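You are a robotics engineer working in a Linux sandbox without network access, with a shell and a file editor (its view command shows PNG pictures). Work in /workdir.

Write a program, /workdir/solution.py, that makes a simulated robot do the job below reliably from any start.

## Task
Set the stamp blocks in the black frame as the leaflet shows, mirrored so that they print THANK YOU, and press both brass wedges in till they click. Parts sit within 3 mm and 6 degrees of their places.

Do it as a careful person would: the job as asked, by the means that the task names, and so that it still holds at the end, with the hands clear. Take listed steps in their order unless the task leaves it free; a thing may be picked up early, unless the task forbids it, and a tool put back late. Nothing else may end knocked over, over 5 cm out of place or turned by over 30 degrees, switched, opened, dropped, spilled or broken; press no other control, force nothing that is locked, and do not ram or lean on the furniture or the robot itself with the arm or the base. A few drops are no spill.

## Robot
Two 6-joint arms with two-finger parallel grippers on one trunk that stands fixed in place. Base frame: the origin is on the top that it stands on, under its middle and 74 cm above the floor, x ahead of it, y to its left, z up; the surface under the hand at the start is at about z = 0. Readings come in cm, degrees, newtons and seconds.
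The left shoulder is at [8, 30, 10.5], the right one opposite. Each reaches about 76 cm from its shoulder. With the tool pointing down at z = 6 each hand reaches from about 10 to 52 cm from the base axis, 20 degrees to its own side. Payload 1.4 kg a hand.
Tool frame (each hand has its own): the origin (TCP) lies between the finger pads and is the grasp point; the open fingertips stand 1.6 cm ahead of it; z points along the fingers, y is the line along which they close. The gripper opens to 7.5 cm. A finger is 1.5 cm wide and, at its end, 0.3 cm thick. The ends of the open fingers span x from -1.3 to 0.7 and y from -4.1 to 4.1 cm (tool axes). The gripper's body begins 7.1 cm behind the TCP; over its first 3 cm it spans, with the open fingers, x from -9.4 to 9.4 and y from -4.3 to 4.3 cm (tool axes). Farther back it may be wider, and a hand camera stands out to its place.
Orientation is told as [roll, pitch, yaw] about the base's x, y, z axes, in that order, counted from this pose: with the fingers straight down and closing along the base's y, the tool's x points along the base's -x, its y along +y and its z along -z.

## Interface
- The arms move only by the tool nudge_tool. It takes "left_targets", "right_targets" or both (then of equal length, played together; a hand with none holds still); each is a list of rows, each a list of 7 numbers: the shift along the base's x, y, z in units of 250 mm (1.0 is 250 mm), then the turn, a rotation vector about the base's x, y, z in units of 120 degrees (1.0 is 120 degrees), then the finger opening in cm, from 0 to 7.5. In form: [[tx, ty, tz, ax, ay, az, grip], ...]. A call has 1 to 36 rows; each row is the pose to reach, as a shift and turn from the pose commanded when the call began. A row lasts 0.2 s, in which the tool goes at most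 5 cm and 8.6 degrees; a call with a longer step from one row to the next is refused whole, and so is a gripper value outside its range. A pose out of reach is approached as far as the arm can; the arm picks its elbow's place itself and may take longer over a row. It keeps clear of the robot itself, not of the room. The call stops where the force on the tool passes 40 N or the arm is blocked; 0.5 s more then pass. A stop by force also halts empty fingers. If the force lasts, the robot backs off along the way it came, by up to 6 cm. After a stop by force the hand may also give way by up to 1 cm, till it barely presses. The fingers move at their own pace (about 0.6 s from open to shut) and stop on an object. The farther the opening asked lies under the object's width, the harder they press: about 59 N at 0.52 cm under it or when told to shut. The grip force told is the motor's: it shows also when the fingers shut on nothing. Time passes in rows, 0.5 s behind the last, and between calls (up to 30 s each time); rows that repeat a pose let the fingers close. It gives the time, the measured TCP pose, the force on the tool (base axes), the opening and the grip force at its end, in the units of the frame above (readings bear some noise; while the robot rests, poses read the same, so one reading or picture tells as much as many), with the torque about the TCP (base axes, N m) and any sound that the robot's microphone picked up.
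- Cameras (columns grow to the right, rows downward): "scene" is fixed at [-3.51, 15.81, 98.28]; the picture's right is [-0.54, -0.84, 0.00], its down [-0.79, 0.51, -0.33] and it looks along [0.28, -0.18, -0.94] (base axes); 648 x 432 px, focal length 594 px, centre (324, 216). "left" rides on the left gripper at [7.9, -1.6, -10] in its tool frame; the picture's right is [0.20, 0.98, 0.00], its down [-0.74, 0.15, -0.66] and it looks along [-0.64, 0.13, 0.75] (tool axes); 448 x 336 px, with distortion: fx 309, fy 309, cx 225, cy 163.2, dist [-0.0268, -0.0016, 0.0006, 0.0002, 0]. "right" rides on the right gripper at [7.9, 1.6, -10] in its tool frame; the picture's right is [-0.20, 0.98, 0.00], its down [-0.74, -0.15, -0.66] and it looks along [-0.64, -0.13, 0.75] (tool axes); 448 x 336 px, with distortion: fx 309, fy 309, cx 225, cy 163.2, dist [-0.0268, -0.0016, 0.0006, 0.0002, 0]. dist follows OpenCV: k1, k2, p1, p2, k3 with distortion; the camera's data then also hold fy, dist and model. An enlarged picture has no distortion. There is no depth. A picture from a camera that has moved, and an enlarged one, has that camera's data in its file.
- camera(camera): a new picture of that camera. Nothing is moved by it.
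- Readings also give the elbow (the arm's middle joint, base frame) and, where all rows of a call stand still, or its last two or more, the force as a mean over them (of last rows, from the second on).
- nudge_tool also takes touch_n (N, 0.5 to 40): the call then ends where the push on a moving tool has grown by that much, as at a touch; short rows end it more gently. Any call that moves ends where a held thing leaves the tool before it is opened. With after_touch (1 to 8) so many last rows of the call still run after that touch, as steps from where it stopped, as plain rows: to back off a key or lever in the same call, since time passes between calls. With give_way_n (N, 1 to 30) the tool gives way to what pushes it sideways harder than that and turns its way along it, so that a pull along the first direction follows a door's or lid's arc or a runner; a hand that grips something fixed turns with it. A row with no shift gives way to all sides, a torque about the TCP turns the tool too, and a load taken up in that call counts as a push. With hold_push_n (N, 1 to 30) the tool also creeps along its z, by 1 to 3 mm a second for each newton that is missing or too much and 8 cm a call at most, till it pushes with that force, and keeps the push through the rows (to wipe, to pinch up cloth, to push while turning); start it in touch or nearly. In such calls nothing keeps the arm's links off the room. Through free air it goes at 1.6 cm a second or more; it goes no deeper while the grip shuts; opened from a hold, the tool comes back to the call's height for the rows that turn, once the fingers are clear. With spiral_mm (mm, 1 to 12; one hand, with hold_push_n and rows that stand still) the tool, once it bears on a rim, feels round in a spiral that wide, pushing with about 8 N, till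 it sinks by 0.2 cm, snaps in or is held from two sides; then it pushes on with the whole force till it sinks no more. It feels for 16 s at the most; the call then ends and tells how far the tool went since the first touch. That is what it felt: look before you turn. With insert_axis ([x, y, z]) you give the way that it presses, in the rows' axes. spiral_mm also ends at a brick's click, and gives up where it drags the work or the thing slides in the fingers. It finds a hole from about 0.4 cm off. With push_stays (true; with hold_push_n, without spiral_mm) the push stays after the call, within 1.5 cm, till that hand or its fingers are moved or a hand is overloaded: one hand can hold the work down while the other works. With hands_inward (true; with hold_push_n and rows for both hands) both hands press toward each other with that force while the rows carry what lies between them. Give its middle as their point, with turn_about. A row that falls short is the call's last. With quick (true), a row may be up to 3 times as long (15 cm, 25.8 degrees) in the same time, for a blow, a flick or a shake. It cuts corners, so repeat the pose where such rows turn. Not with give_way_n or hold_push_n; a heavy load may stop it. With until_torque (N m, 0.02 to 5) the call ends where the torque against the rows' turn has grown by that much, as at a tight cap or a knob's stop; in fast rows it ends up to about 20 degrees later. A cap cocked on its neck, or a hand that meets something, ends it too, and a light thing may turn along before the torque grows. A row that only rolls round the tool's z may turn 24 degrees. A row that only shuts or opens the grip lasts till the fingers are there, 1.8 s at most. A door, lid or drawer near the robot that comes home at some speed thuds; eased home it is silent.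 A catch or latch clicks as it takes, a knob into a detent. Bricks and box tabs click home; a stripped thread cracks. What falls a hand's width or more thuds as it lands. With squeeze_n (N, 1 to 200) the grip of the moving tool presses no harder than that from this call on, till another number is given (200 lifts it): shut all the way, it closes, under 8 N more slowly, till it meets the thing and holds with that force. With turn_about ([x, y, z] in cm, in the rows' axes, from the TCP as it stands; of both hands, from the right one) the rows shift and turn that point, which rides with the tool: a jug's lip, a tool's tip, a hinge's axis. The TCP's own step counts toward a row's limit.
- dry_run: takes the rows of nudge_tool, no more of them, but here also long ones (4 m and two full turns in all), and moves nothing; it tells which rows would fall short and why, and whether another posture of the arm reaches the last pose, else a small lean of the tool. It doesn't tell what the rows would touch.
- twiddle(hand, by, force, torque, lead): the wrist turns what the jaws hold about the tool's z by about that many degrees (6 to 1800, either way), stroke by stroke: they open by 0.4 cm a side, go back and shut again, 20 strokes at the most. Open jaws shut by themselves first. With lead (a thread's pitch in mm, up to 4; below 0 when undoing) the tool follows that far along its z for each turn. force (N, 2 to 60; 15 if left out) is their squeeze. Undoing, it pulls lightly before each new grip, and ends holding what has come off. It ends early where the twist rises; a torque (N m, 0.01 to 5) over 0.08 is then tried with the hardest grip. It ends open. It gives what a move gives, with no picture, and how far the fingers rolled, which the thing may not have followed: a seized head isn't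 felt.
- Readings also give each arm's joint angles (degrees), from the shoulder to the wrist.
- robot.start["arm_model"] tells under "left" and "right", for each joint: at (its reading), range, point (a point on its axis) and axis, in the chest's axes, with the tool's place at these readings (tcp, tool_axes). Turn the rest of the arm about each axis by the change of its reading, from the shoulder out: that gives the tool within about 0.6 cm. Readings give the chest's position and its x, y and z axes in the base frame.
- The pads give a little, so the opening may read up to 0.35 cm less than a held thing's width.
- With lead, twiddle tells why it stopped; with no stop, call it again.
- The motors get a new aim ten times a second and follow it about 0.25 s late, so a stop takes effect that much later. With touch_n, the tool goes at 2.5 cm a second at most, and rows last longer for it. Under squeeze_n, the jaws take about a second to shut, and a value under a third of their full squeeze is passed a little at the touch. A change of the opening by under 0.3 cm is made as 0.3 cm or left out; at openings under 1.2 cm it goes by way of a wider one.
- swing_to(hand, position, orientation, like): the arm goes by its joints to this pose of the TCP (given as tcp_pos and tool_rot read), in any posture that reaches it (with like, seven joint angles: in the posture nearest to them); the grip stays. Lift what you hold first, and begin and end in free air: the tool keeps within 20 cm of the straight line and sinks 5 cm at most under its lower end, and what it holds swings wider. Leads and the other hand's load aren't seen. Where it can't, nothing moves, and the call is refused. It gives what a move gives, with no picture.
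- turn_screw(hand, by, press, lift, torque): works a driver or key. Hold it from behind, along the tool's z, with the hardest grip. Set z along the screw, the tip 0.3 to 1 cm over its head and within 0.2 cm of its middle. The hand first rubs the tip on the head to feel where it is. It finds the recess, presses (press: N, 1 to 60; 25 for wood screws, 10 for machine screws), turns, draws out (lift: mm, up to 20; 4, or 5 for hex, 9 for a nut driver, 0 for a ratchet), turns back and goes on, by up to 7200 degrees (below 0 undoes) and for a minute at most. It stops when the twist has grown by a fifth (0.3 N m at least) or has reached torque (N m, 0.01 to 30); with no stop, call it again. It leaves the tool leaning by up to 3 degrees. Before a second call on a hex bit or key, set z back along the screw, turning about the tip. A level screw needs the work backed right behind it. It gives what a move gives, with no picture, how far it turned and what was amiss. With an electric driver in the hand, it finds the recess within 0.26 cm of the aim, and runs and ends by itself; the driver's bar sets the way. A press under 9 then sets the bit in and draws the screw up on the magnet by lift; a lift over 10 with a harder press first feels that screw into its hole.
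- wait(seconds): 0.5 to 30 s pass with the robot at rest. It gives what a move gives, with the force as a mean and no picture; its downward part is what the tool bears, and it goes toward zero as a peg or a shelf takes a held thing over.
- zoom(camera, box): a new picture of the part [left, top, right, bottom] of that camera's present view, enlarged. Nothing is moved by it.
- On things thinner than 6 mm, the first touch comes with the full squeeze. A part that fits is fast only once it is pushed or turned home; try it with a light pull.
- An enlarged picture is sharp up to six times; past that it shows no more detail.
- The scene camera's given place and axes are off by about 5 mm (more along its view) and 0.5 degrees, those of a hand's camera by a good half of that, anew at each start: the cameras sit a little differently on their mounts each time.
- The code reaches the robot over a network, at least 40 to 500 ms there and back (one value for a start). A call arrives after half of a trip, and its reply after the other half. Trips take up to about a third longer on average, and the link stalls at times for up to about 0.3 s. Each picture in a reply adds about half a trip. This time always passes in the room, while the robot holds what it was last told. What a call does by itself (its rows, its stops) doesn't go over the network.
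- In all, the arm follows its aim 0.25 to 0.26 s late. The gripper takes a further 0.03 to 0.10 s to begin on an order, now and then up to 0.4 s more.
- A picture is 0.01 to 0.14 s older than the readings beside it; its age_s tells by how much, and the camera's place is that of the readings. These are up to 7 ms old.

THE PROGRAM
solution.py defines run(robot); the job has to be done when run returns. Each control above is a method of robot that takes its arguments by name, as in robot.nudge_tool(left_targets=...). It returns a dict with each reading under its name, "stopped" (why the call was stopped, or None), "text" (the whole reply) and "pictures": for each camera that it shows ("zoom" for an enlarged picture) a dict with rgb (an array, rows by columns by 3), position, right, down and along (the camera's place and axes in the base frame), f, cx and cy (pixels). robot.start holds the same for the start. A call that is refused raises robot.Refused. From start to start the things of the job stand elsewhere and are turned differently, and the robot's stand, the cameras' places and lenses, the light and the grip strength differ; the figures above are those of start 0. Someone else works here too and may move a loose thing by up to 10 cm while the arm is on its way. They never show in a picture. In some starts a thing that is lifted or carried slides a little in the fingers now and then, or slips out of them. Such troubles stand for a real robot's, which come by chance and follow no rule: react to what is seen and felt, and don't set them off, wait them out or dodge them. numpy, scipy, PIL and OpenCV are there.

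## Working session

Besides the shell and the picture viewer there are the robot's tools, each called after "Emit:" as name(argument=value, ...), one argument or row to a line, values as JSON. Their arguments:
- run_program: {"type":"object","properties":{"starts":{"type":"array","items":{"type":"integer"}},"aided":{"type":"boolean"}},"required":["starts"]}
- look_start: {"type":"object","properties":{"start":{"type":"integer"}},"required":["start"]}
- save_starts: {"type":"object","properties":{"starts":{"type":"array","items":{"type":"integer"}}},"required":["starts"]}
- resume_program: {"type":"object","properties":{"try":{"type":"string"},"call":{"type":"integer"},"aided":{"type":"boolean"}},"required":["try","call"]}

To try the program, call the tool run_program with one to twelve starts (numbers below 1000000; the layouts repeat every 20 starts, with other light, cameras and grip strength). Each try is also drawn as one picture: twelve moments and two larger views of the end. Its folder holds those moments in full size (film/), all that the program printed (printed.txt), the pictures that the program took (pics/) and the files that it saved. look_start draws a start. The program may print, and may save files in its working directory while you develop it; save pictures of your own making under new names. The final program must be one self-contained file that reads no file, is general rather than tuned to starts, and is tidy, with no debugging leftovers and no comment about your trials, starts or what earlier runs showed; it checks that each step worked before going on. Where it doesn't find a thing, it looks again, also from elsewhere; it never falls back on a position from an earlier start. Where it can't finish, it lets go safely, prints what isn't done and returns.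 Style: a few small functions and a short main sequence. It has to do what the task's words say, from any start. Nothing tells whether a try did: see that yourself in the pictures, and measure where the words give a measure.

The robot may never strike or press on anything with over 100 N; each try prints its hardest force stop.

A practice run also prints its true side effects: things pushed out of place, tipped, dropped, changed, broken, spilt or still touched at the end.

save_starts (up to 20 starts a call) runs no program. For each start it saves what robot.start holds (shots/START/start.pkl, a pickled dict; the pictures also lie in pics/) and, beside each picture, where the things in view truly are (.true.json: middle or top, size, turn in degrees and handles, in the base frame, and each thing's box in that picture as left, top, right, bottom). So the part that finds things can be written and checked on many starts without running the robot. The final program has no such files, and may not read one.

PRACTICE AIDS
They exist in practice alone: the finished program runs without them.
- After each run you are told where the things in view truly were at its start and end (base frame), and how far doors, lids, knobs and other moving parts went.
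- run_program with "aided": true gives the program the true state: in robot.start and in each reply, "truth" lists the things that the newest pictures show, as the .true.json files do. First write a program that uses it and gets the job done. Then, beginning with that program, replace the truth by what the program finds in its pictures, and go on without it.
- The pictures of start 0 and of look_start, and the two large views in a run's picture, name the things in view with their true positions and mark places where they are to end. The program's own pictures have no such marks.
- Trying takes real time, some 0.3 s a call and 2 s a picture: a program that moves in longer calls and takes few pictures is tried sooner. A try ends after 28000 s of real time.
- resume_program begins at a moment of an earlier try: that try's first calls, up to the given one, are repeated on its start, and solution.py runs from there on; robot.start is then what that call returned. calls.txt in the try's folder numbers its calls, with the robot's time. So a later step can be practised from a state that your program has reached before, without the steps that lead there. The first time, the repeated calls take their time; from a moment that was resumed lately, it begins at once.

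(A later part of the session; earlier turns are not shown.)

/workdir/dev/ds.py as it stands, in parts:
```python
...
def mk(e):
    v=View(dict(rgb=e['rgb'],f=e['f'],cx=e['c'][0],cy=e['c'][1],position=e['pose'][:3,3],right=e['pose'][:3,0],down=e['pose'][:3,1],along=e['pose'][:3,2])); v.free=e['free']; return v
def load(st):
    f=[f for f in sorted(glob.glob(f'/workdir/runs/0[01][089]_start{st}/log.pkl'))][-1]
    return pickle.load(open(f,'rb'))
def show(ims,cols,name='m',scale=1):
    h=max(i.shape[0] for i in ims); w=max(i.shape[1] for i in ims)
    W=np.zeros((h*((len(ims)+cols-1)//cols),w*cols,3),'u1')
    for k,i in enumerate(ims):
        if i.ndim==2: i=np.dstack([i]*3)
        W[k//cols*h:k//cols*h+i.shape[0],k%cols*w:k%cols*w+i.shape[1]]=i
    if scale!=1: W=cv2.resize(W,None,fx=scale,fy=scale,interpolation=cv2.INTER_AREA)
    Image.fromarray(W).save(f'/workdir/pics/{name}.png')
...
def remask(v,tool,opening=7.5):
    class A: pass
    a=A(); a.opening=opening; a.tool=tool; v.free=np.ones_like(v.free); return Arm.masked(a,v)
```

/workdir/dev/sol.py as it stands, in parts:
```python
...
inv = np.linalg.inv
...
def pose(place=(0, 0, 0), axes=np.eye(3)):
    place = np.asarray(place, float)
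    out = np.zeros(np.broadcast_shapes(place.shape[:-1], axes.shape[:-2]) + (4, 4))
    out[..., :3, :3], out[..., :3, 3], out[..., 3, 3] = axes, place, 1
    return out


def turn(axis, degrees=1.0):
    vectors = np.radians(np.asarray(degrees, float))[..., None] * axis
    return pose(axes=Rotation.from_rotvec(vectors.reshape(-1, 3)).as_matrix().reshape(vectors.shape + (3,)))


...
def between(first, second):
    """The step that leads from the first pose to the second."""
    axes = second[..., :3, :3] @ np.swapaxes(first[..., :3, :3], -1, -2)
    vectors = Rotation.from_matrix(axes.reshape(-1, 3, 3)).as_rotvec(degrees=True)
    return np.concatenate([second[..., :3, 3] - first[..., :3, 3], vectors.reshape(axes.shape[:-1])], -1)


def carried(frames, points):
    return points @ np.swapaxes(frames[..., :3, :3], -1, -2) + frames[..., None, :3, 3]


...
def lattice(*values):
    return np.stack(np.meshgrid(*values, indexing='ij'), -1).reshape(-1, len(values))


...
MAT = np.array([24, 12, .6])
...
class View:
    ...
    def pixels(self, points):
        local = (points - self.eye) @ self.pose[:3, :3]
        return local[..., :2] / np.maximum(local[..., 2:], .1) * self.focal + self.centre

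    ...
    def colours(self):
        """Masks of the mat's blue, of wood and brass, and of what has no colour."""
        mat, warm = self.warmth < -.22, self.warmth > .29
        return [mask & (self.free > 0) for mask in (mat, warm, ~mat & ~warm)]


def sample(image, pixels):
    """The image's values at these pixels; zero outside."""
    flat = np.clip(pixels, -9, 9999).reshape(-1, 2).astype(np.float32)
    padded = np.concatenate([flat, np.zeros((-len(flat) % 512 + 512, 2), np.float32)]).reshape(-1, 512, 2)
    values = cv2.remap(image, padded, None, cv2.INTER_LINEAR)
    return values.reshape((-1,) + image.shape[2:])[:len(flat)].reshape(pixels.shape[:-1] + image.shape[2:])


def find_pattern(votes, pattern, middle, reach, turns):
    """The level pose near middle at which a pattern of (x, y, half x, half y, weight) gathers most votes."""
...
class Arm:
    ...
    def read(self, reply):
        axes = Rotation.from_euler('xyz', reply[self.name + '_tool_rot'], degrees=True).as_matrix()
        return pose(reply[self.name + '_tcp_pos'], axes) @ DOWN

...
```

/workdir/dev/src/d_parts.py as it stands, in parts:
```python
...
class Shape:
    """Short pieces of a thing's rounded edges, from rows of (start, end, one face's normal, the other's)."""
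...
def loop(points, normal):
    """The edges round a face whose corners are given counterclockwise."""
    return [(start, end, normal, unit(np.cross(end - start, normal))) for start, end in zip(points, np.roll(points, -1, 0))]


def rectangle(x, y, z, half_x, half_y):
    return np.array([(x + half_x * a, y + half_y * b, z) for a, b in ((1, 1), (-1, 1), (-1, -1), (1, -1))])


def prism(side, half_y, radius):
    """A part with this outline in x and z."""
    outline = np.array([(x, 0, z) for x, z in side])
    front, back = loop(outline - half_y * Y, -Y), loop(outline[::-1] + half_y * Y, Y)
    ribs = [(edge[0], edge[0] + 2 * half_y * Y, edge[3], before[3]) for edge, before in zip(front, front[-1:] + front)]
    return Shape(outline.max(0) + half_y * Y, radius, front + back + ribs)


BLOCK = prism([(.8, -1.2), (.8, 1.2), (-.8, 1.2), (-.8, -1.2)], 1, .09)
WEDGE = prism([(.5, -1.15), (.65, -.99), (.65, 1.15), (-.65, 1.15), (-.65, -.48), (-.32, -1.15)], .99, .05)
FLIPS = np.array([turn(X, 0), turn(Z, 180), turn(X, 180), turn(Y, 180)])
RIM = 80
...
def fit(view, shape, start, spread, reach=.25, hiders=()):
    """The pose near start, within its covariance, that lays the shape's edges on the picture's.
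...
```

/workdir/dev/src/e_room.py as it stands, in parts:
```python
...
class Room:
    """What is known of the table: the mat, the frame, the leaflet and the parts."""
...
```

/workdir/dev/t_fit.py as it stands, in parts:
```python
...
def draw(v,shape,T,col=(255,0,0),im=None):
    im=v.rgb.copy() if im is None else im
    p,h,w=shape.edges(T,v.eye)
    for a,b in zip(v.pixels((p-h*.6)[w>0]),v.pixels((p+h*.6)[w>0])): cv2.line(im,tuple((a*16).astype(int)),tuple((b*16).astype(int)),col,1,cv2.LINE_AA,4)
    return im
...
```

```bash
cd /workdir && cat dev/src/e_room.py dev/src/f_arm.py dev/x_survey.py dev/ds.py dev/build.py dev/t_fit.py dev/t_or.py
```

```text
# ---------------------------------------------------------------- what is in the way

FRAME = np.array([6.27, 4.77, 2.0])
LEAFLET_LEAN = 34
TIP = 1.6


def finger_balls():
    balls = []
    for z in (1.42, .95, .4, -.3, -1.2, -2.4, -4.2):
        radius = np.interp(z, (-5.5, -1, 0, TIP), (1.5, .55, .37, .16))
        back = np.interp(z, (-5.5, -2.9, 0, TIP), (-9, -4.6, -2, -.55))
        balls += [(x, radius + .04 * (TIP - z), z, radius) for x in np.linspace(back + 1.3 * radius, .7 - radius, 3)]
    return np.array(balls)


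FINGER = finger_balls()
PALM = np.array([(x, y, -7.7, 1.6) for x in (-8.2, -4.4, -.7) for y in (-3.2, 0, 3.2)]
                + [(-4.4, 0, -11.5, 3.4), (-4.4, 0, -17, 4.8), (4, 0, -11.7, 2), (8.7, 1.2, -11, 2), (8.7, -1.2, -11, 2)])


def hand_balls(opening):
    """Balls (x, y, z, radius) that fill the hand, in the tool's axes; fingers first."""
    finger = FINGER + [0, opening / 2, 0, 0]
    return np.concatenate([finger, finger * [1, -1, 1, 1], PALM])


def box_gap(points, frame, half):
    beyond = np.abs((points - frame[:3, 3]) @ frame[:3, :3]) - half
    return norm(beyond.clip(0), axis=-1) + beyond.max(-1).clip(None, 0)


def clearance(tools, balls, boxes, most=2.0):
    """The least gap between the balls at each tool pose and the table or any box, up to most."""
    centres = carried(tools, balls[:, :3])
    gaps = np.minimum((centres[..., 2] - balls[:, 3]).min(-1), most)
    for group in (balls[:, 2] > -2, balls[:, 2] <= -2):
        some, radii = centres[..., group, :], balls[group, 3]
        reach = (norm(balls[group, :3] - balls[group, :3].mean(0), axis=1) + radii).max()
        middle = some.mean(-2)
        for frame, half in boxes:
            near = box_gap(middle, frame, half) < reach + gaps
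            gaps[near] = np.minimum(gaps[near], (box_gap(some[near], frame, half) - radii).min(-1))
    return gaps


class Room:
    """What is known of the table: the mat, the frame, the leaflet and the parts."""

    def __init__(self, mat):
        self.mat, self.frame, self.leaflet = mat, None, None
        self.parts, self.views = [], []

    def boxes(self, arm, but=None):
        """Everything that this arm has to keep off, as poses and half sizes."""
        boxes = [(self.mat @ pose(-MAT[2] * Z), MAT), (pose([0, 0, 40]), (4.5, 4.5, 40)), (pose(), (6, 6, 3)),
                 (pose([18, -38 * arm.side, 25]), (20, 11, 25)), (pose([30, 60 * arm.side, 0]), (60, 5, 90))]
        for side in (1, -1):
            boxes += [(pose([6.5, 30 * side, 7.5]), (5, 5, 7.5)), (pose([6.5, 30 * side, 0]), (4, 10.5, 1))]
        foot, width = (self.mat @ pose([0, MAT[1], -MAT[2]]), 60) if self.leaflet is None else (self.leaflet, 23)
        boxes.append((foot @ turn(X, -LEAFLET_LEAN) @ pose([0, 5, 14]), (width, 5, 19)))
        if self.frame is not None:
            boxes.append((self.frame @ pose([0, 0, FRAME[2] / 2]), FRAME * [1, 1, .5]))
        return boxes + [(part.pose, part.shape.half) for part in self.parts if part is not but]

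    def height(self, points):
        """Of the table or the mat under these points."""
        return MAT[2] * (np.abs(carried(inv(self.mat), points)[..., :2]) < MAT[:2]).all(-1)


# ---------------------------------------------------------------- moving and looking

OPEN = 7.5
CHANCE = np.random.default_rng(0)


class Arm:
    """One arm. Poses given to it and told by it are true ones, not those of its readings."""

    def __init__(self, robot, name, room):
        self.robot, self.name, self.room = robot, name, room
        self.side = 1 if name == 'left' else -1
        self.foot = pose([*robot.start['arm_model'][name]['point'][0][:2], 0])
        self.lens = View(robot.start['pictures'][name])
        self.mount = inv(self.read(robot.start)) @ self.lens.pose
        self.calibration = Calibration(self.foot, self.mount)
        self.grip, self.load, self.doubts = OPEN, None, 0
        self.note(robot.start)

    def read(self, reply):
        axes = Rotation.from_euler('xyz', reply[self.name + '_tool_rot'], degrees=True).as_matrix()
        return pose(reply[self.name + '_tcp_pos'], axes) @ DOWN

    def note(self, reply):
        self.reply, self.opening = reply, reply[self.name + '_opening']
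        self.note_pose(self.read(reply))

    def note_pose(self, reading):
        self.reading, self.joints = reading, backward(inv(self.foot) @ reading)
        self.calibration.moved(self.joints)

    @property
    def tool(self):
        return self.calibration.tool(self.joints)

    def send(self, readings, **options):
        """Runs through these poses, given as the readings would tell them."""
        steps = between(self.reading, np.array(readings)) / np.repeat([25, 120], 3)
        rows = np.c_[steps, np.full(len(steps), self.grip)].tolist()
        self.note(self.robot.nudge_tool(**{self.name + '_targets': rows}, **options))

    def set_grip(self, opening, **options):
        self.grip = opening
        self.send([self.reading], **options)

    def glide(self, joints, pace=1.0, **options):
        """Goes straight by the joints; pace is the share of the top speed."""
        for _ in range(6):
            path = self.foot @ forward(np.linspace(self.joints, joints, 101))[0]
            steps = between(path[:-1], path[1:])
            way = np.r_[0, np.maximum(norm(steps[:, :3], axis=1) / 4.4, norm(steps[:, 3:], axis=1) / 7.6).cumsum()] / pace
            shares = np.interp(np.linspace(0, way[-1], int(way[-1]) + 2)[1:], way, np.linspace(0, 1, 101))
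            shares = np.r_[shares, 1][:22, None]
            self.send(self.foot @ forward(self.joints + shares * (joints - self.joints))[0], **options)
            if self.reply['stopped'] or shares[-1] == 1:
                return

    def reach(self, tool, within=.3, pace=.25):
        """Goes to a pose close by and corrects till it is within so many centimetres."""
        for _ in range(5):
            joints = self.calibration.joints_for(tool)
            if joint_room(joints) < -2:
                raise Trouble('a pose is out of reach')
            self.glide(joints, pace)
            if self.reply['stopped']:
                raise Trouble('the hand was stopped')
            error = between(self.tool, tool)
            if max(norm(error[:3]), norm(error[3:]) / 8) < within:
                return

    def gaps(self, joints, opening, but=None):
        """How far hand, load and forearm keep off everything at these joint readings."""
        tools, links = forward(joints + self.calibration.state[2])
        foot, boxes = stepped(self.foot, self.calibration.state[0]), self.room.boxes(self, but or self.load)
        balls = hand_balls(opening)
        if self.load is not None:
            balls = np.r_[balls, [[*(inv(self.tool) @ self.load.pose)[:3, 3], 1.7]]]
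        forearm = np.array([(0, 0, 0, 4.5), (0, 0, -7, 4), (0, 0, -14, 4)])
        return np.minimum(clearance(foot @ tools, balls, boxes),
                          clearance(foot @ links[..., 3, :, :] @ turn(Y, 180 - FOREARM_BEND - joints[..., 3]), forearm, boxes))

    def travel(self, joints):
        """Goes to these joint readings through free air, by a point in between if need be."""
        opening = max(self.opening, self.grip)
        need = min(1.5, self.gaps(np.array([self.joints, joints]), opening).min() - .2)
        ways, shares = np.array([(self.joints + joints) / 2]), np.linspace(0, 1, 14)[:, None, None]
        for spread in (4, 9, 18, 35, None):
            paths = np.concatenate([self.joints + shares * (ways - self.joints), ways + shares * (joints - ways)])
            gaps = np.where(joint_room(ways) > 0, self.gaps(paths, opening).min(0), -9)
            if gaps.max() >= need or spread is None:
                break
            tried = self.joints + CHANCE.random((120, 1)) * (joints - self.joints) + CHANCE.normal(0, spread, (120, 6))
            ways = np.r_[[ways[gaps.argmax()]], np.clip(tried, LOWEST + 1, HIGHEST - 1)]
        if gaps.max() < min(need, .4):
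            raise Trouble('there is no free way')
        for goal in [ways[gaps.argmax()], joints] if len(ways) > 1 else [joints]:
            self.glide(goal)
            if self.reply['stopped']:
                raise Trouble('the hand was stopped')

    def park(self):
        joints = self.calibration.joints_for(pose([25, 39 * self.side, 10.5]) @ DOWN)
        if np.abs(joints - self.joints).max() > 8:
            self.travel(joints)

    def masked(self, view):
        """Marks the fingers in a picture from this hand."""
        finger = np.r_[FINGER, [(-.6, 2.2, -5.6, 1.4)]] + [0, self.opening / 2, 0, 0]
        for balls in (finger, finger * [1, -1, 1, 1], np.array([(-.8, y, z, 1.5) for y in (-6, 6) for z in (-7.5, -9)])):
            rims = (balls[:, None, :3] + (balls[:, None, 3:] + .06) * unit(lattice(*[(-1, 0, 1)] * 3))).reshape(-1, 3)
            corners = view.pixels(carried(self.tool, rims)).clip(-9999, 9999).astype(np.int32)
            cv2.fillConvexPoly(view.free, cv2.convexHull(corners), 0)
        return view

    def picture(self, points=None):
        """A picture without distortion: of the whole view, or enlarged round these points."""
        size = self.lens.size
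        box = np.r_[0, 0, size]
        if points is not None:
            self.lens.pose = self.calibration.camera(self.joints)
            pixels = self.lens.pixels(points)
            extent = size * np.clip((np.ptp(pixels, axis=0) / size).max(), 1 / 6, 1)
            corner = np.clip((pixels.min(0) + pixels.max(0) - extent) / 2, 0, size - extent)
            box = np.r_[corner, corner + extent]
        view = View(self.robot.zoom(camera=self.name, box=[int(side) for side in box])['pictures']['zoom'])
        self.note_pose(view.pose @ inv(self.mount))
        view.pose = self.calibration.camera(self.joints)
        return self.masked(view)

    def look(self):
        """A picture of the whole view, which also corrects the calibration; None if its pose is unsure."""
        view = self.picture()
        seen = locate_camera(view, self.room.mat, self.calibration.doubt())
        if seen is not None:
            self.doubts = 0 if self.calibration.learn(*seen) else self.doubts + 1
            if self.doubts > 1:
                self.calibration = Calibration(self.foot, self.mount)
                self.calibration.moved(self.joints)
                self.calibration.learn(*seen)
        view.pose = self.calibration.camera(self.joints)
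        return view if np.trace(self.calibration.doubt()[:3, :3]) < .5 ** 2 else None

    def viewpoints(self):
        """Some joint readings at which the camera looks down from free air, and its poses there."""
        joints = CHANCE.uniform([-105, -25, 45, 145, -40, -112], [35, 65, 160, 215, 40, 112], (16000, 6))
        joints[:, 0] *= self.side
        joints[:, 3] -= joints[:, 1] + joints[:, 2]
        joints = joints[joint_room(joints) > 4]
        cameras = self.calibration.camera(joints)
        tips = carried(cameras @ inv(self.mount), TIP * Z[None])[:, 0]
        good = (cameras[:, 2, 2] < -.6) & (cameras[:, 2, 3] < 29) & (tips[:, 2] > 7)
        good[good] = self.gaps(joints[good], OPEN) >= 2
        return joints[good], cameras[good]

    def sights(self, cameras, points):
        """How well cameras at these poses would show each point, from 0 to 1."""
        self.lens.pose, self.lens.free[:] = self.calibration.camera(self.joints), 0
        self.lens.free[25:-25, 25:-25] = 1
        local = carried(inv(cameras), points)
        distance = norm(local, axis=-1)
        steep = (cameras[:, None, 2, 3] - points[:, 2]) / distance
        return self.masked(self.lens).shows(carried(self.lens.pose, local)) * (distance < 36) * ((steep - .4) * 5).clip(0, 1)




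def run(robot):
    import pickle, time
    room = Room(find_mat(View(robot.start['pictures']['scene'])))
    arms = [Arm(robot, name, room) for name in ('left', 'right')]
    truth = robot.start['truth']
    for a in arms: a.park()
    sc = robot.camera(camera='scene')
    for t in sc['truth']:
        if not any(norm(np.subtract(t['centre'], u['centre'])) < .5 for u in truth): truth.append(t)
    mc = [t for t in truth if t['name'] == 'craft mat'][0]['centre']
    W = room.mat @ inv(pose([mc[0], mc[1], .6]) @ turn(Z, -90))
    cells = lattice(np.arange(6, 54, 2.), np.arange(-38, 39, 2.), [0.5])
    want = np.ones(len(cells))
    log = []; cnt = {}
    for arm in arms:
        own = np.where(cells[:, 1] * arm.side > -1, 1, .0 if arm.side > 0 else 1)
        for k in range(11):
            t0 = time.time()
            J, C = arm.viewpoints()
            S = arm.sights(C, cells)
            onmat = room.height(cells) > 0
            gain = S @ (want * own)
            matv = S @ onmat
            score = gain * np.clip(matv / (60 if k < 2 else 20), .1 if k < 3 else .6, 1) / (1 + np.abs(J - arm.joints).max(1) / 200)
            b = score.argmax(); t1 = time.time() - t0
            if gain[b] < 8: break
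            arm.travel(J[b])
            v = arm.look()
            print(arm.name, len(J), 'gain %.0f mat %.0f cpu %.1f' % (gain[b], matv[b], t1), np.round(np.abs(arm.joints - J[b]).max(), 1), v is not None, np.round(np.sqrt(np.trace(arm.calibration.doubt()[:3, :3])), 2), arm.reply['time_s'], file=open('dbg.txt','a'))
            if v is None: continue
            blue, warm, _ = v.colours()
            s = arm.sights(v.pose[None], cells)[0]
            got = sample((blue | warm).astype(np.float32), v.pixels(cells))
            want *= 1 - s * (.6 + .4 * got)
            e = dict(hand=arm.name, rgb=v.rgb, f=v.focal, c=v.centre, pose=v.pose, free=v.free, tool=arm.tool, zooms=[])
            for i, t in enumerate(truth):
                if 'block' not in t['name'] and 'wedge' not in t['name']: continue
                p = carried(W, np.array([t['centre']], float))
                if arm.sights(v.pose[None], p)[0, 0] > .3 and cnt.get(i, 0) < 3:
                    cnt[i] = cnt.get(i, 0) + 1
                    z = arm.picture(p + CHANCE.normal(0, .3, 3) + 2.6 * np.r_[v.pose[:3, :2].T, -v.pose[:3, :2].T])
                    e['zooms'].append(dict(i=i, rgb=z.rgb, f=z.focal, c=z.centre, pose=z.pose, free=z.free))
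            log.append(e)
        arm.park()
    print('left over', np.round(want.sum()), 'unseen', [t['name'] for i, t in enumerate(truth) if i not in cnt and ('block' in t['name'] or 'wedge' in t['name'])], len(truth))
    pickle.dump(dict(truth=truth, W=W, mat=room.mat, log=log, want=want), open('log.pkl', 'wb'))
import sys,pickle,glob,os,time; sys.path.insert(0,'/workdir/dev')
from sol import *
from PIL import Image
np.set_printoptions(precision=2,suppress=True,linewidth=200)
def mk(e):
    v=View(dict(rgb=e['rgb'],f=e['f'],cx=e['c'][0],cy=e['c'][1],position=e['pose'][:3,3],right=e['pose'][:3,0],down=e['pose'][:3,1],along=e['pose'][:3,2])); v.free=e['free']; return v
def load(st):
    f=[f for f in sorted(glob.glob(f'/workdir/runs/0[01][089]_start{st}/log.pkl'))][-1]
    return pickle.load(open(f,'rb'))
def show(ims,cols,name='m',scale=1):
    h=max(i.shape[0] for i in ims); w=max(i.shape[1] for i in ims)
    W=np.zeros((h*((len(ims)+cols-1)//cols),w*cols,3),'u1')
    for k,i in enumerate(ims):
        if i.ndim==2: i=np.dstack([i]*3)
        W[k//cols*h:k//cols*h+i.shape[0],k%cols*w:k%cols*w+i.shape[1]]=i
    if scale!=1: W=cv2.resize(W,None,fx=scale,fy=scale,interpolation=cv2.INTER_AREA)
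    Image.fromarray(W).save(f'/workdir/pics/{name}.png')
def isp(t): return 'block' in t['name'] or 'wedge' in t['name']
def remask(v,tool,opening=7.5):
    class A: pass
    a=A(); a.opening=opening; a.tool=tool; v.free=np.ones_like(v.free); return Arm.masked(a,v)
import glob,sys
s=''.join(open(f).read() for f in sorted(glob.glob('/workdir/dev/src/*.py'))).rstrip()+'\n'
open('/workdir/dev/sol.py','w').write(s)
if len(sys.argv)>1: open('/workdir/solution.py','w').write(s+(open(sys.argv[1]).read() if sys.argv[1]!='final' else ''))
from ds import *
import sol
def draw(v,shape,T,col=(255,0,0),im=None):
    im=v.rgb.copy() if im is None else im
    p,h,w=shape.edges(T,v.eye)
    for a,b in zip(v.pixels((p-h*.6)[w>0]),v.pixels((p+h*.6)[w>0])): cv2.line(im,tuple((a*16).astype(int)),tuple((b*16).astype(int)),col,1,cv2.LINE_AA,4)
    return im
if __name__=='__main__':
  ims=[];R=[]
  for st in range(0,20,3):
    D=load(st)
    for e in D['log']:
        for z in e['zooms']:
            t=D['truth'][z['i']]
            if t['tilt']!=0 or t['centre'][2]!=1.9: continue
            v=mk(z); T=D['W']@pose(np.array(t['centre'])-.075*Z)@turn(Z,t['yaw'])
            t0=time.time(); F,sc,sh=fit(v,BLOCK,T,np.diag([1,1,1,10,10,10])**2)
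            R.append(np.r_[between(T,F),sc,sh,time.time()-t0])
            if len(ims)<12 and len(R)%7==0: ims.append(draw(v,BLOCK,F))
  R=np.array(R); print(np.percentile(R,[2,16,50,84,98],0)); show(ims,4)
from ds import *
from multiprocessing import Pool
cv2.setNumThreads(1)
def zooms(st):
    D=load(st); room=Room(D['mat']); rng=np.random.default_rng(st)
    for e in D['log']:
        for z in e['zooms']:
            t=D['truth'][z['i']]; v=mk(z); v.free=v.free.copy()
            w=mk(e); rows=w.pixels(v.ground(lattice(np.arange(448.),np.arange(333.)),0))[:,1].reshape(448,333).T; v.free[rows>275]=0
            c=carried(D['W'],np.array([t['centre']]))[0]
            p=np.r_[c[:2]+rng.uniform(-.6,.6,2),0]; p[2]=room.height(p[None])[0]+1
            if v.shows(c+lattice(*[(-.9,0,.9)]*3)).mean()<.7: continue
            yield room,v,t,c,p,z['i']
def good(shape,F,t,c):
    tilt=np.degrees(np.arccos(abs(F[2,2]).clip(0,1))); yaw=np.degrees(np.arctan2(F[1,0],F[0,0])); h=np.abs(F[2,:3])@shape.half*2
    return ('wedge' in t['name'])==(shape is WEDGE) and norm(F[:3,3]-c)<.4 and abs(tilt-min(t['tilt'],180-t['tilt']))<7 and not (t['tilt']==0 and abs((yaw-t['yaw']+90)%180-90)>5) and abs(h-np.diff(t['foot_top_z'])[0])<.35
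def one(st):
    out=[]
    for k,(room,v,t,c,p,i) in enumerate(zooms(st)):
        if t['tilt']==0 and t['centre'][2]==1.9 and k%3: continue
        turns=resting_turns(room,p); C=[]
        for shape in (BLOCK,WEDGE):
            for rank,(merit,g) in enumerate(guesses(v,shape,turns,p,1.3,8 if (shape is WEDGE)==('wedge' in t['name']) else 3)):
                for fl,s in enumerate(g@FLIPS[:4 if shape is WEDGE else 1]):
                    F0,sup0,_=fit(v,shape,s,np.diag([1,1,1,8,8,8])**2,.25); F,sup,sh=settled(v,room,shape,F0,[])
                    ev=0
                    if shape is BLOCK: P=Part(shape,F); P.seen_at(v,F,[]); ev=P.evidence.max()
                    pts=carried(F,lattice(*[np.linspace(-.75,.75,5)]*3)*shape.half); col=sample(v.shade,v.pixels(pts[v.shows(pts)]))
                    C.append(dict(w=shape is WEDGE,rank=rank,merit=merit,fl=fl,F=F,sup=sup,sup0=sup0,sh=sh,ev=ev,col=col,ok=good(shape,F,t,c),tilt=np.degrees(np.arccos(np.abs(F[2,:3]).max().clip(0,1))),near=len(turns)>54))
        out.append(dict(st=st,k=k,i=i,t=t,C=C))
    return out
if __name__=='__main__':
    R=sum(Pool(2).map(one,range(20)),[]); pickle.dump(R,open('or.pkl','wb'))
```

View /workdir/start0/pics/000_scene.png

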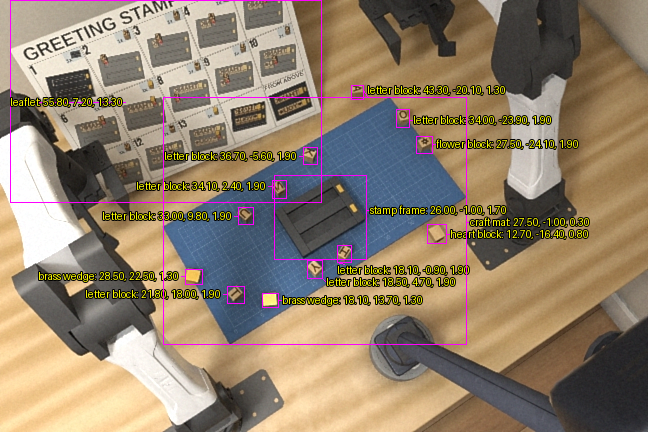

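```bash
cd /workdir && ls runs | tr '\n' ' '; echo; for d in runs/00[1-4]* runs/006* runs/007*; do echo $d $(ls $d/pics 2>/dev/null | wc -l) $(ls $d | tr '\n' ' '); done; ls pics | tr '\n' ' '; cat dev/mont.py
```

```text
002_start1 003_start0 004_start0 005_start0 005_start1 005_start11 005_start2 005_start4 005_start6 006_start0 006_start13 006_start3 007_start13 008_start0 009_start1 009_start10 009_start2 009_start3 009_start4 009_start5 009_start6 009_start7 009_start8 009_start9 010_start11 010_start12 010_start13 010_start14 010_start15 010_start16 010_start17 010_start18 010_start19 010_start6 
runs/002_start1 6 pics
runs/003_start0 26 calls.txt film film.png pics printed.txt solution.py
runs/004_start0 16 calls.txt film film.png pics printed.txt solution.py
runs/006_start0 88 calls.txt film film.png log.pkl pics printed.txt solution.py
runs/006_start13 6 calls.txt film film.png pics printed.txt solution.py
runs/006_start3 6 calls.txt film film.png log.pkl pics printed.txt solution.py
runs/007_start13 22 calls.txt film film.png log.pkl pics printed.txt solution.py
m.png m2.png scenes0.png scenes1.png import sys
from PIL import Image
def mont(files, cols, out, scale=1.0):
    ims=[Image.open(f).convert('RGB') for f in files]
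    ims=[i.resize((int(i.width*scale),int(i.height*scale)),Image.LANCZOS) for i in ims]
    w=max(i.width for i in ims); h=max(i.height for i in ims)
    W=Image.new('RGB',(w*cols,h*((len(ims)+cols-1)//cols)))
    for k,im in enumerate(ims): W.paste(im,((k%cols)*w,(k//cols)*h))
    W.save(out)
if __name__=='__main__':
    mont(sys.argv[3:],int(sys.argv[1]),'/workdir/pics/m.png',float(sys.argv[2]))
```

```bash
cd /workdir && python3 dev/mont.py 7 0.4 $(ls runs/003_start0/pics/*.png runs/004_start0/pics/*.png runs/007_start13/pics/*.png) && ls runs/003_start0/pics/*.png runs/004_start0/pics/*.png runs/007_start13/pics/*.png | xargs -n1 basename | tr '\n' ' '
```

```text
000_left.png 000_right.png 000_scene.png 001_zoom.png 002_zoom.png 003_zoom.png 004_zoom.png 005_zoom.png 006_zoom.png 007_zoom.png 008_zoom.png 009_zoom.png 010_zoom.png 000_left.png 000_right.png 000_scene.png 004_left.png 007_zoom.png 009_zoom.png 010_zoom.png 011_scene.png 000_left.png 000_right.png 000_scene.png 005_zoom.png 006_zoom.png 008_zoom.png 009_zoom.png 012_zoom.png 013_zoom.png 015_zoom.png 016_zoom.png 
```

View /workdir/pics/m.png

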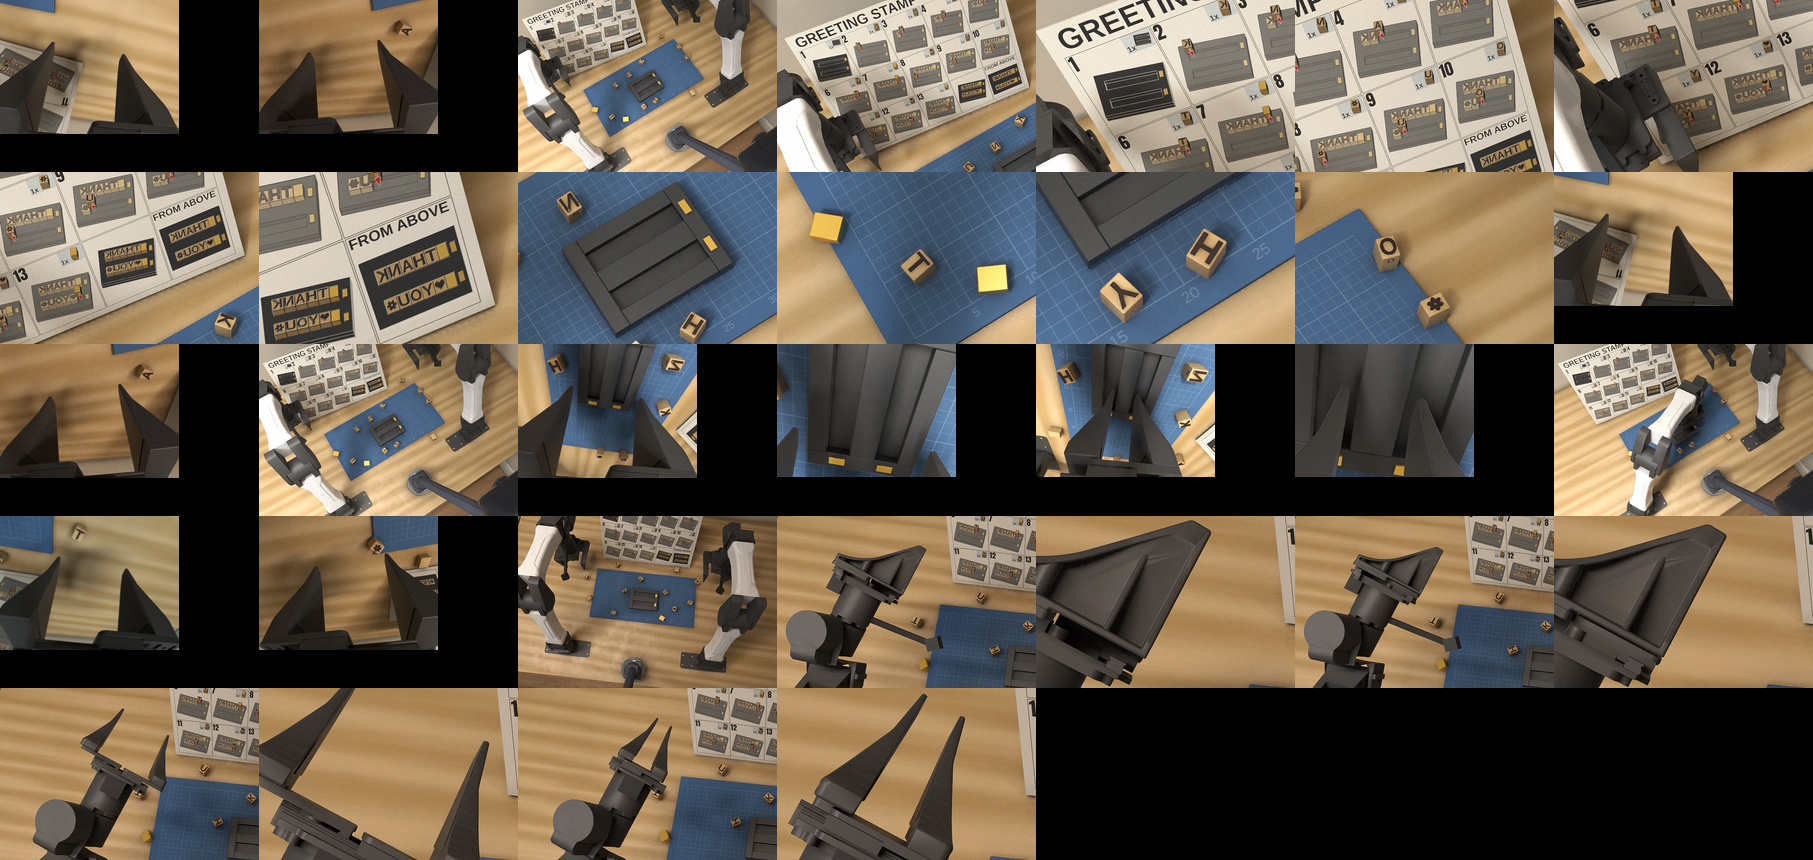

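```bash
cd /workdir
python3 - <<'E'
import re
p='/workdir/dev/src/d_parts.py'; s=open(p).read()
s=s.replace('''def prism(side, half_y, radius):
    """A part with this outline in x and z."""''','''def prism(side, half_y):
    """The edges of a solid with this outline in x and z."""''')
s=s.replace("    return Shape(outline.max(0) + half_y * Y, radius, front + back + ribs)","    return front + back + ribs")
s=s.replace('''BLOCK = prism([(.8, -1.2), (.8, 1.2), (-.8, 1.2), (-.8, -1.2)], 1, .09)
WEDGE = prism([(.5, -1.15), (.65, -.99), (.65, 1.15), (-.65, 1.15), (-.65, -.48), (-.32, -1.15)], .99, .05)
''','''CHANNEL, CHANNEL_Y = np.array([4.75, 1.065]), (2.15, -2.15)
BLOCK = Shape((.8, 1, 1.2), .09, prism([(.8, -1.2), (.8, 1.2), (-.8, 1.2), (-.8, -1.2)], 1))
WEDGE = Shape((.65, .99, 1.15), .05,
              prism([(.5, -1.15), (.65, -.99), (.65, 1.15), (-.65, 1.15), (-.65, -.48), (-.32, -1.15)], .99))
FRAME = Shape((6.27, 4.77, 1), .05, prism([(6.27, -1), (6.27, 1), (-6.27, 1), (-6.27, -1)], 4.77)
              + [edge for y in CHANNEL_Y for outline in (rectangle(0, y, 1, *CHANNEL)[::-1], rectangle(5.5, y, 1.13, .35, .7))
                 for edge in loop(outline, Z)])
''')
open(p,'w').write(s)
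p='/workdir/dev/src/e_room.py'; s=open(p).read()
s=s.replace("FRAME = np.array([6.27, 4.77, 2.0])\n","")
s=s.replace("boxes.append((self.frame @ pose([0, 0, FRAME[2] / 2]), FRAME * [1, 1, .5]))","boxes.append((self.frame, FRAME.half))")
s=s.replace('''    def height(self, points):''','''    def colours(self, points):
        """How blue, how warm and how colourless the pictures so far show these points."""
        total = sum(sample(np.dstack(view.colours()).astype(np.float32), view.pixels(points)) for view in self.views)
        return total / (total.sum(-1, keepdims=True) + .1)

    def find_frame(self):
        """The frame's middle, with x along the rows toward the brass marks."""
        top = MAT[2] + 2 * FRAME.half[2]
        pattern = [(0, 0, *FRAME.half[:2], 2), (0, 0, *FRAME.half[:2] + 2, -1)]
        found = self.mat @ pose((top - MAT[2]) * Z)
        for reach, turns in (((22, 22), np.arange(-90, 90, 6)), ((10, 9), np.arange(-4, 4.1))):
            found = find_pattern(lambda points: self.colours(points) @ [-1, -1, 1], pattern, found, reach, turns)
        marks = self.colours(carried(found @ FLIPS[:2], lattice((5.2, 5.5, 5.8), CHANNEL_Y, [0])))[..., 1].sum(1)
        self.frame = found @ FLIPS[marks.argmax()] @ pose(-FRAME.half[2] * Z)

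    def find_leaflet(self):
        """The middle of the leaflet's foot, with x along it."""
        pattern = [(0, 3, 21, 3, 1), (0, -2, 21, 2, -1), (24, 1, 3, 2, -1), (-24, 1, 3, 2, -1)]
        self.leaflet = find_pattern(lambda points: self.colours(points) @ [-1, -1, 1], pattern,
                                    self.mat @ pose([0, MAT[1] + 7, -MAT[2]]), (50, 20), np.arange(-30, 31, 2))

    def height(self, points):''')
open(p,'w').write(s)
E
python3 dev/build.py; ls runs/009_start1/pics | head -5; cat runs/009_start1/pics/0*scene.json | head -c 600; cat > dev/t_fr.py <<'E'
from ds import *
import json
from multiprocessing import Pool
from t_fit import draw
cv2.setNumThreads(1)
def one(st):
    D=load(st); room=Room(D['mat'])
    S=pickle.load(open(f'/workdir/shots/{st}/start.pkl','rb'))
    room.views=[remask(mk(e),e['tool']) for e in D['log']]
    t0=time.time(); room.find_frame(); t1=time.time(); room.find_leaflet(); t2=time.time()
    T={t['name']:t for t in D['truth']}
    f=T['stamp frame']; F=D['W']@pose(np.array(f['centre'])-.1*Z)@turn(Z,f['yaw'])
    l=T.get('leaflet'); L=D['W']@pose([*l['centre'][:2],0])@turn(Z,l['yaw'])@pose([0,-9.65,0]) if l else pose()
    e=inv(L)@room.leaflet
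    out=f"{st} frame {between(F,room.frame)[[0,1,2,5]]} leaf {e[:2,3]} {between(L,room.leaflet)[5]:.1f} t {t1-t0:.1f} {t2-t1:.1f}"
    R=[];ims=[]
    for v in room.views:
        G,sup,sh=fit(v,FRAME,room.frame,np.diag([.5,.5,.1,.3,.3,3])**2,.4)
        if sh>.5: R.append(np.r_[between(F,G)[[0,1,2,5]],sup,sh]); ims.append(draw(v,FRAME,G))
    return out,np.array(R),ims
if __name__=='__main__':
    O=Pool(2).map(one,range(20))
    for o,R,ims in O: print(o,len(R),R.mean(0) if len(R) else '',R.std(0)[:4] if len(R) else '')
    show([o[2][0] for o in O if o[2]][:12],4)
E
cd dev && OMP_NUM_THREADS=1 OPENBLAS_NUM_THREADS=1 python3 t_fr.py
```

```text
000_left.json
000_left.png
000_right.json
000_right.png
000_scene.json
{"position": [10.27, -5.89, 97.57], "right": [0.533, -0.8461, 0.0], "down": [-0.8234, -0.5188, -0.23], "along": [0.1946, 0.1226, -0.9732], "f": 526.0, "cx": 324.0, "cy": 216.0, "age_s": 0.037}{"position": [10.27, -5.89, 97.57], "right": [0.533, -0.8461, 0.0], "down": [-0.8234, -0.5188, -0.23], "along": [0.1946, 0.1226, -0.9732], "f": 526.0, "cx": 324.0, "cy": 216.0, "age_s": 0.077}0 frame [ 0. -0.  0. -1.] leaf [-0.25  0.33] -1.0 t 0.8 1.4 3 [-0.    0.01 -0.01  0.03  3.71  0.65] [0.01 0.04 0.05 0.04]
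1 frame [ 0.   -0.25  0.    1.  ] leaf [-0.23  0.44] -1.0 t 0.6 1.1 2 [-0.04  0.   -0.    0.07  0.42  0.67] [0.06 0.01 0.01 0.13]
2 frame [-0.  0.  0.  0.] leaf [-0.57  0.6 ] 0.0 t 0.8 1.4 4 [ 0.02  0.03 -0.04  0.03  2.33  0.75] [0.01 0.06 0.08 0.05]
3 frame [-0.25 -0.    0.   -1.  ] leaf [-0.74  0.45] -1.0 t 0.7 1.2 3 [-0.01 -0.01 -0.09 -0.06  0.33  0.56] [0.01 0.05 0.02 0.09]
4 frame [-0.  0.  0.  0.] leaf [-0.08  0.56] 0.0 t 0.7 1.3 3 [ 0.05  0.03 -0.08  0.08  2.16  0.65] [0.02 0.02 0.02 0.1 ]
5 frame [ 0.   -0.25  0.    0.  ] leaf [-0.3   0.57] 0.0 t 0.7 1.3 3 [-0.02 -0.01 -0.03  0.03  0.67  0.79] [0.05 0.03 0.04 0.09]
6 frame [-0. -0.  0.  0.] leaf [-0.31  0.45] 0.0 t 0.7 1.3 3 [-0.04  0.02 -0.01 -0.02 -0.67  0.71] [0.07 0.05 0.06 0.12]
7 frame [-0. -0.  0.  0.] leaf [0.24 0.29] -1.0 t 0.7 1.2 6 [-0.01 -0.01 -0.01 -0.02  1.12  0.72] [0.03 0.08 0.03 0.16]
8 frame [-0.25 -0.    0.    1.  ] leaf [0.12 0.27] 0.0 t 0.7 1.2 3 [-0.01 -0.01 -0.06  0.03 -0.64  0.87] [0.03 0.01 0.02 0.09]
9 frame [ 0.  0.  0. -2.] leaf [-0.38  0.13] -1.0 t 0.8 1.4 3 [ 0.03  0.01 -0.06 -0.02  4.74  0.79] [0.   0.03 0.03 0.01]
10 frame [ 0. -0.  0.  0.] leaf [-0.45  0.28] -1.0 t 0.8 1.5 4 [-0.02 -0.02 -0.    0.01  1.46  0.68] [0.04 0.02 0.04 0.07]
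11 frame [ 0.   -0.25  0.   -1.  ] leaf [0.17 0.2 ] 0.0 t 0.8 1.5 4 [-0.02  0.04 -0.07 -0.04  1.    0.75] [0.04 0.03 0.04 0.1 ]
12 frame [-0.25 -0.    0.    0.  ] leaf [-0.38  0.51] 0.0 t 0.7 1.2 5 [-0.06  0.01 -0.03 -0.09  0.41  0.64] [0.09 0.1  0.08 0.16]
13 frame [ 0.   -0.25  0.    0.  ] leaf [-0.43  0.34] -1.0 t 0.8 1.3 3 [-0.02 -0.02 -0.    0.09  0.26  0.71] [0.04 0.02 0.05 0.01]
14 frame [0. 0. 0. 0.] leaf [-0.23  0.41] 0.0 t 0.8 1.4 2 [ 0.02 -0.09 -0.07 -0.17  1.14  0.81] [0.01 0.06 0.01 0.08]
15 frame [0. 0. 0. 0.] leaf [-0.5   0.26] 0.0 t 0.7 1.1 3 [-0.02  0.02 -0.1   0.02  2.8   0.7 ] [0.03 0.02 0.1  0.02]
16 frame [0. 0. 0. 0.] leaf [0.15 0.8 ] 1.0 t 1.0 1.3 6 [-0.01 -0.02 -0.    0.03  3.03  0.67] [0.03 0.05 0.05 0.16]
17 frame [-0.25  0.    0.    1.  ] leaf [0.06 0.2 ] -1.0 t 0.7 1.1 4 [-0.11 -0.1  -0.04  0.12  0.01  0.69] [0.14 0.15 0.08 0.16]
18 frame [ 0. -0.  0. -1.] leaf [-0.42  0.32] 0.0 t 0.8 1.7 3 [-0.01  0.01 -0.08 -0.03  0.78  0.7 ] [0.02 0.02 0.03 0.09]
19 frame [ 0.   -0.25  0.    0.  ] leaf [-0.23  0.19] 1.0 t 0.8 1.3 3 [-0.01 -0.06 -0.01 -0.14 -1.29  0.6 ] [0.02 0.02 0.01 0.19]
```

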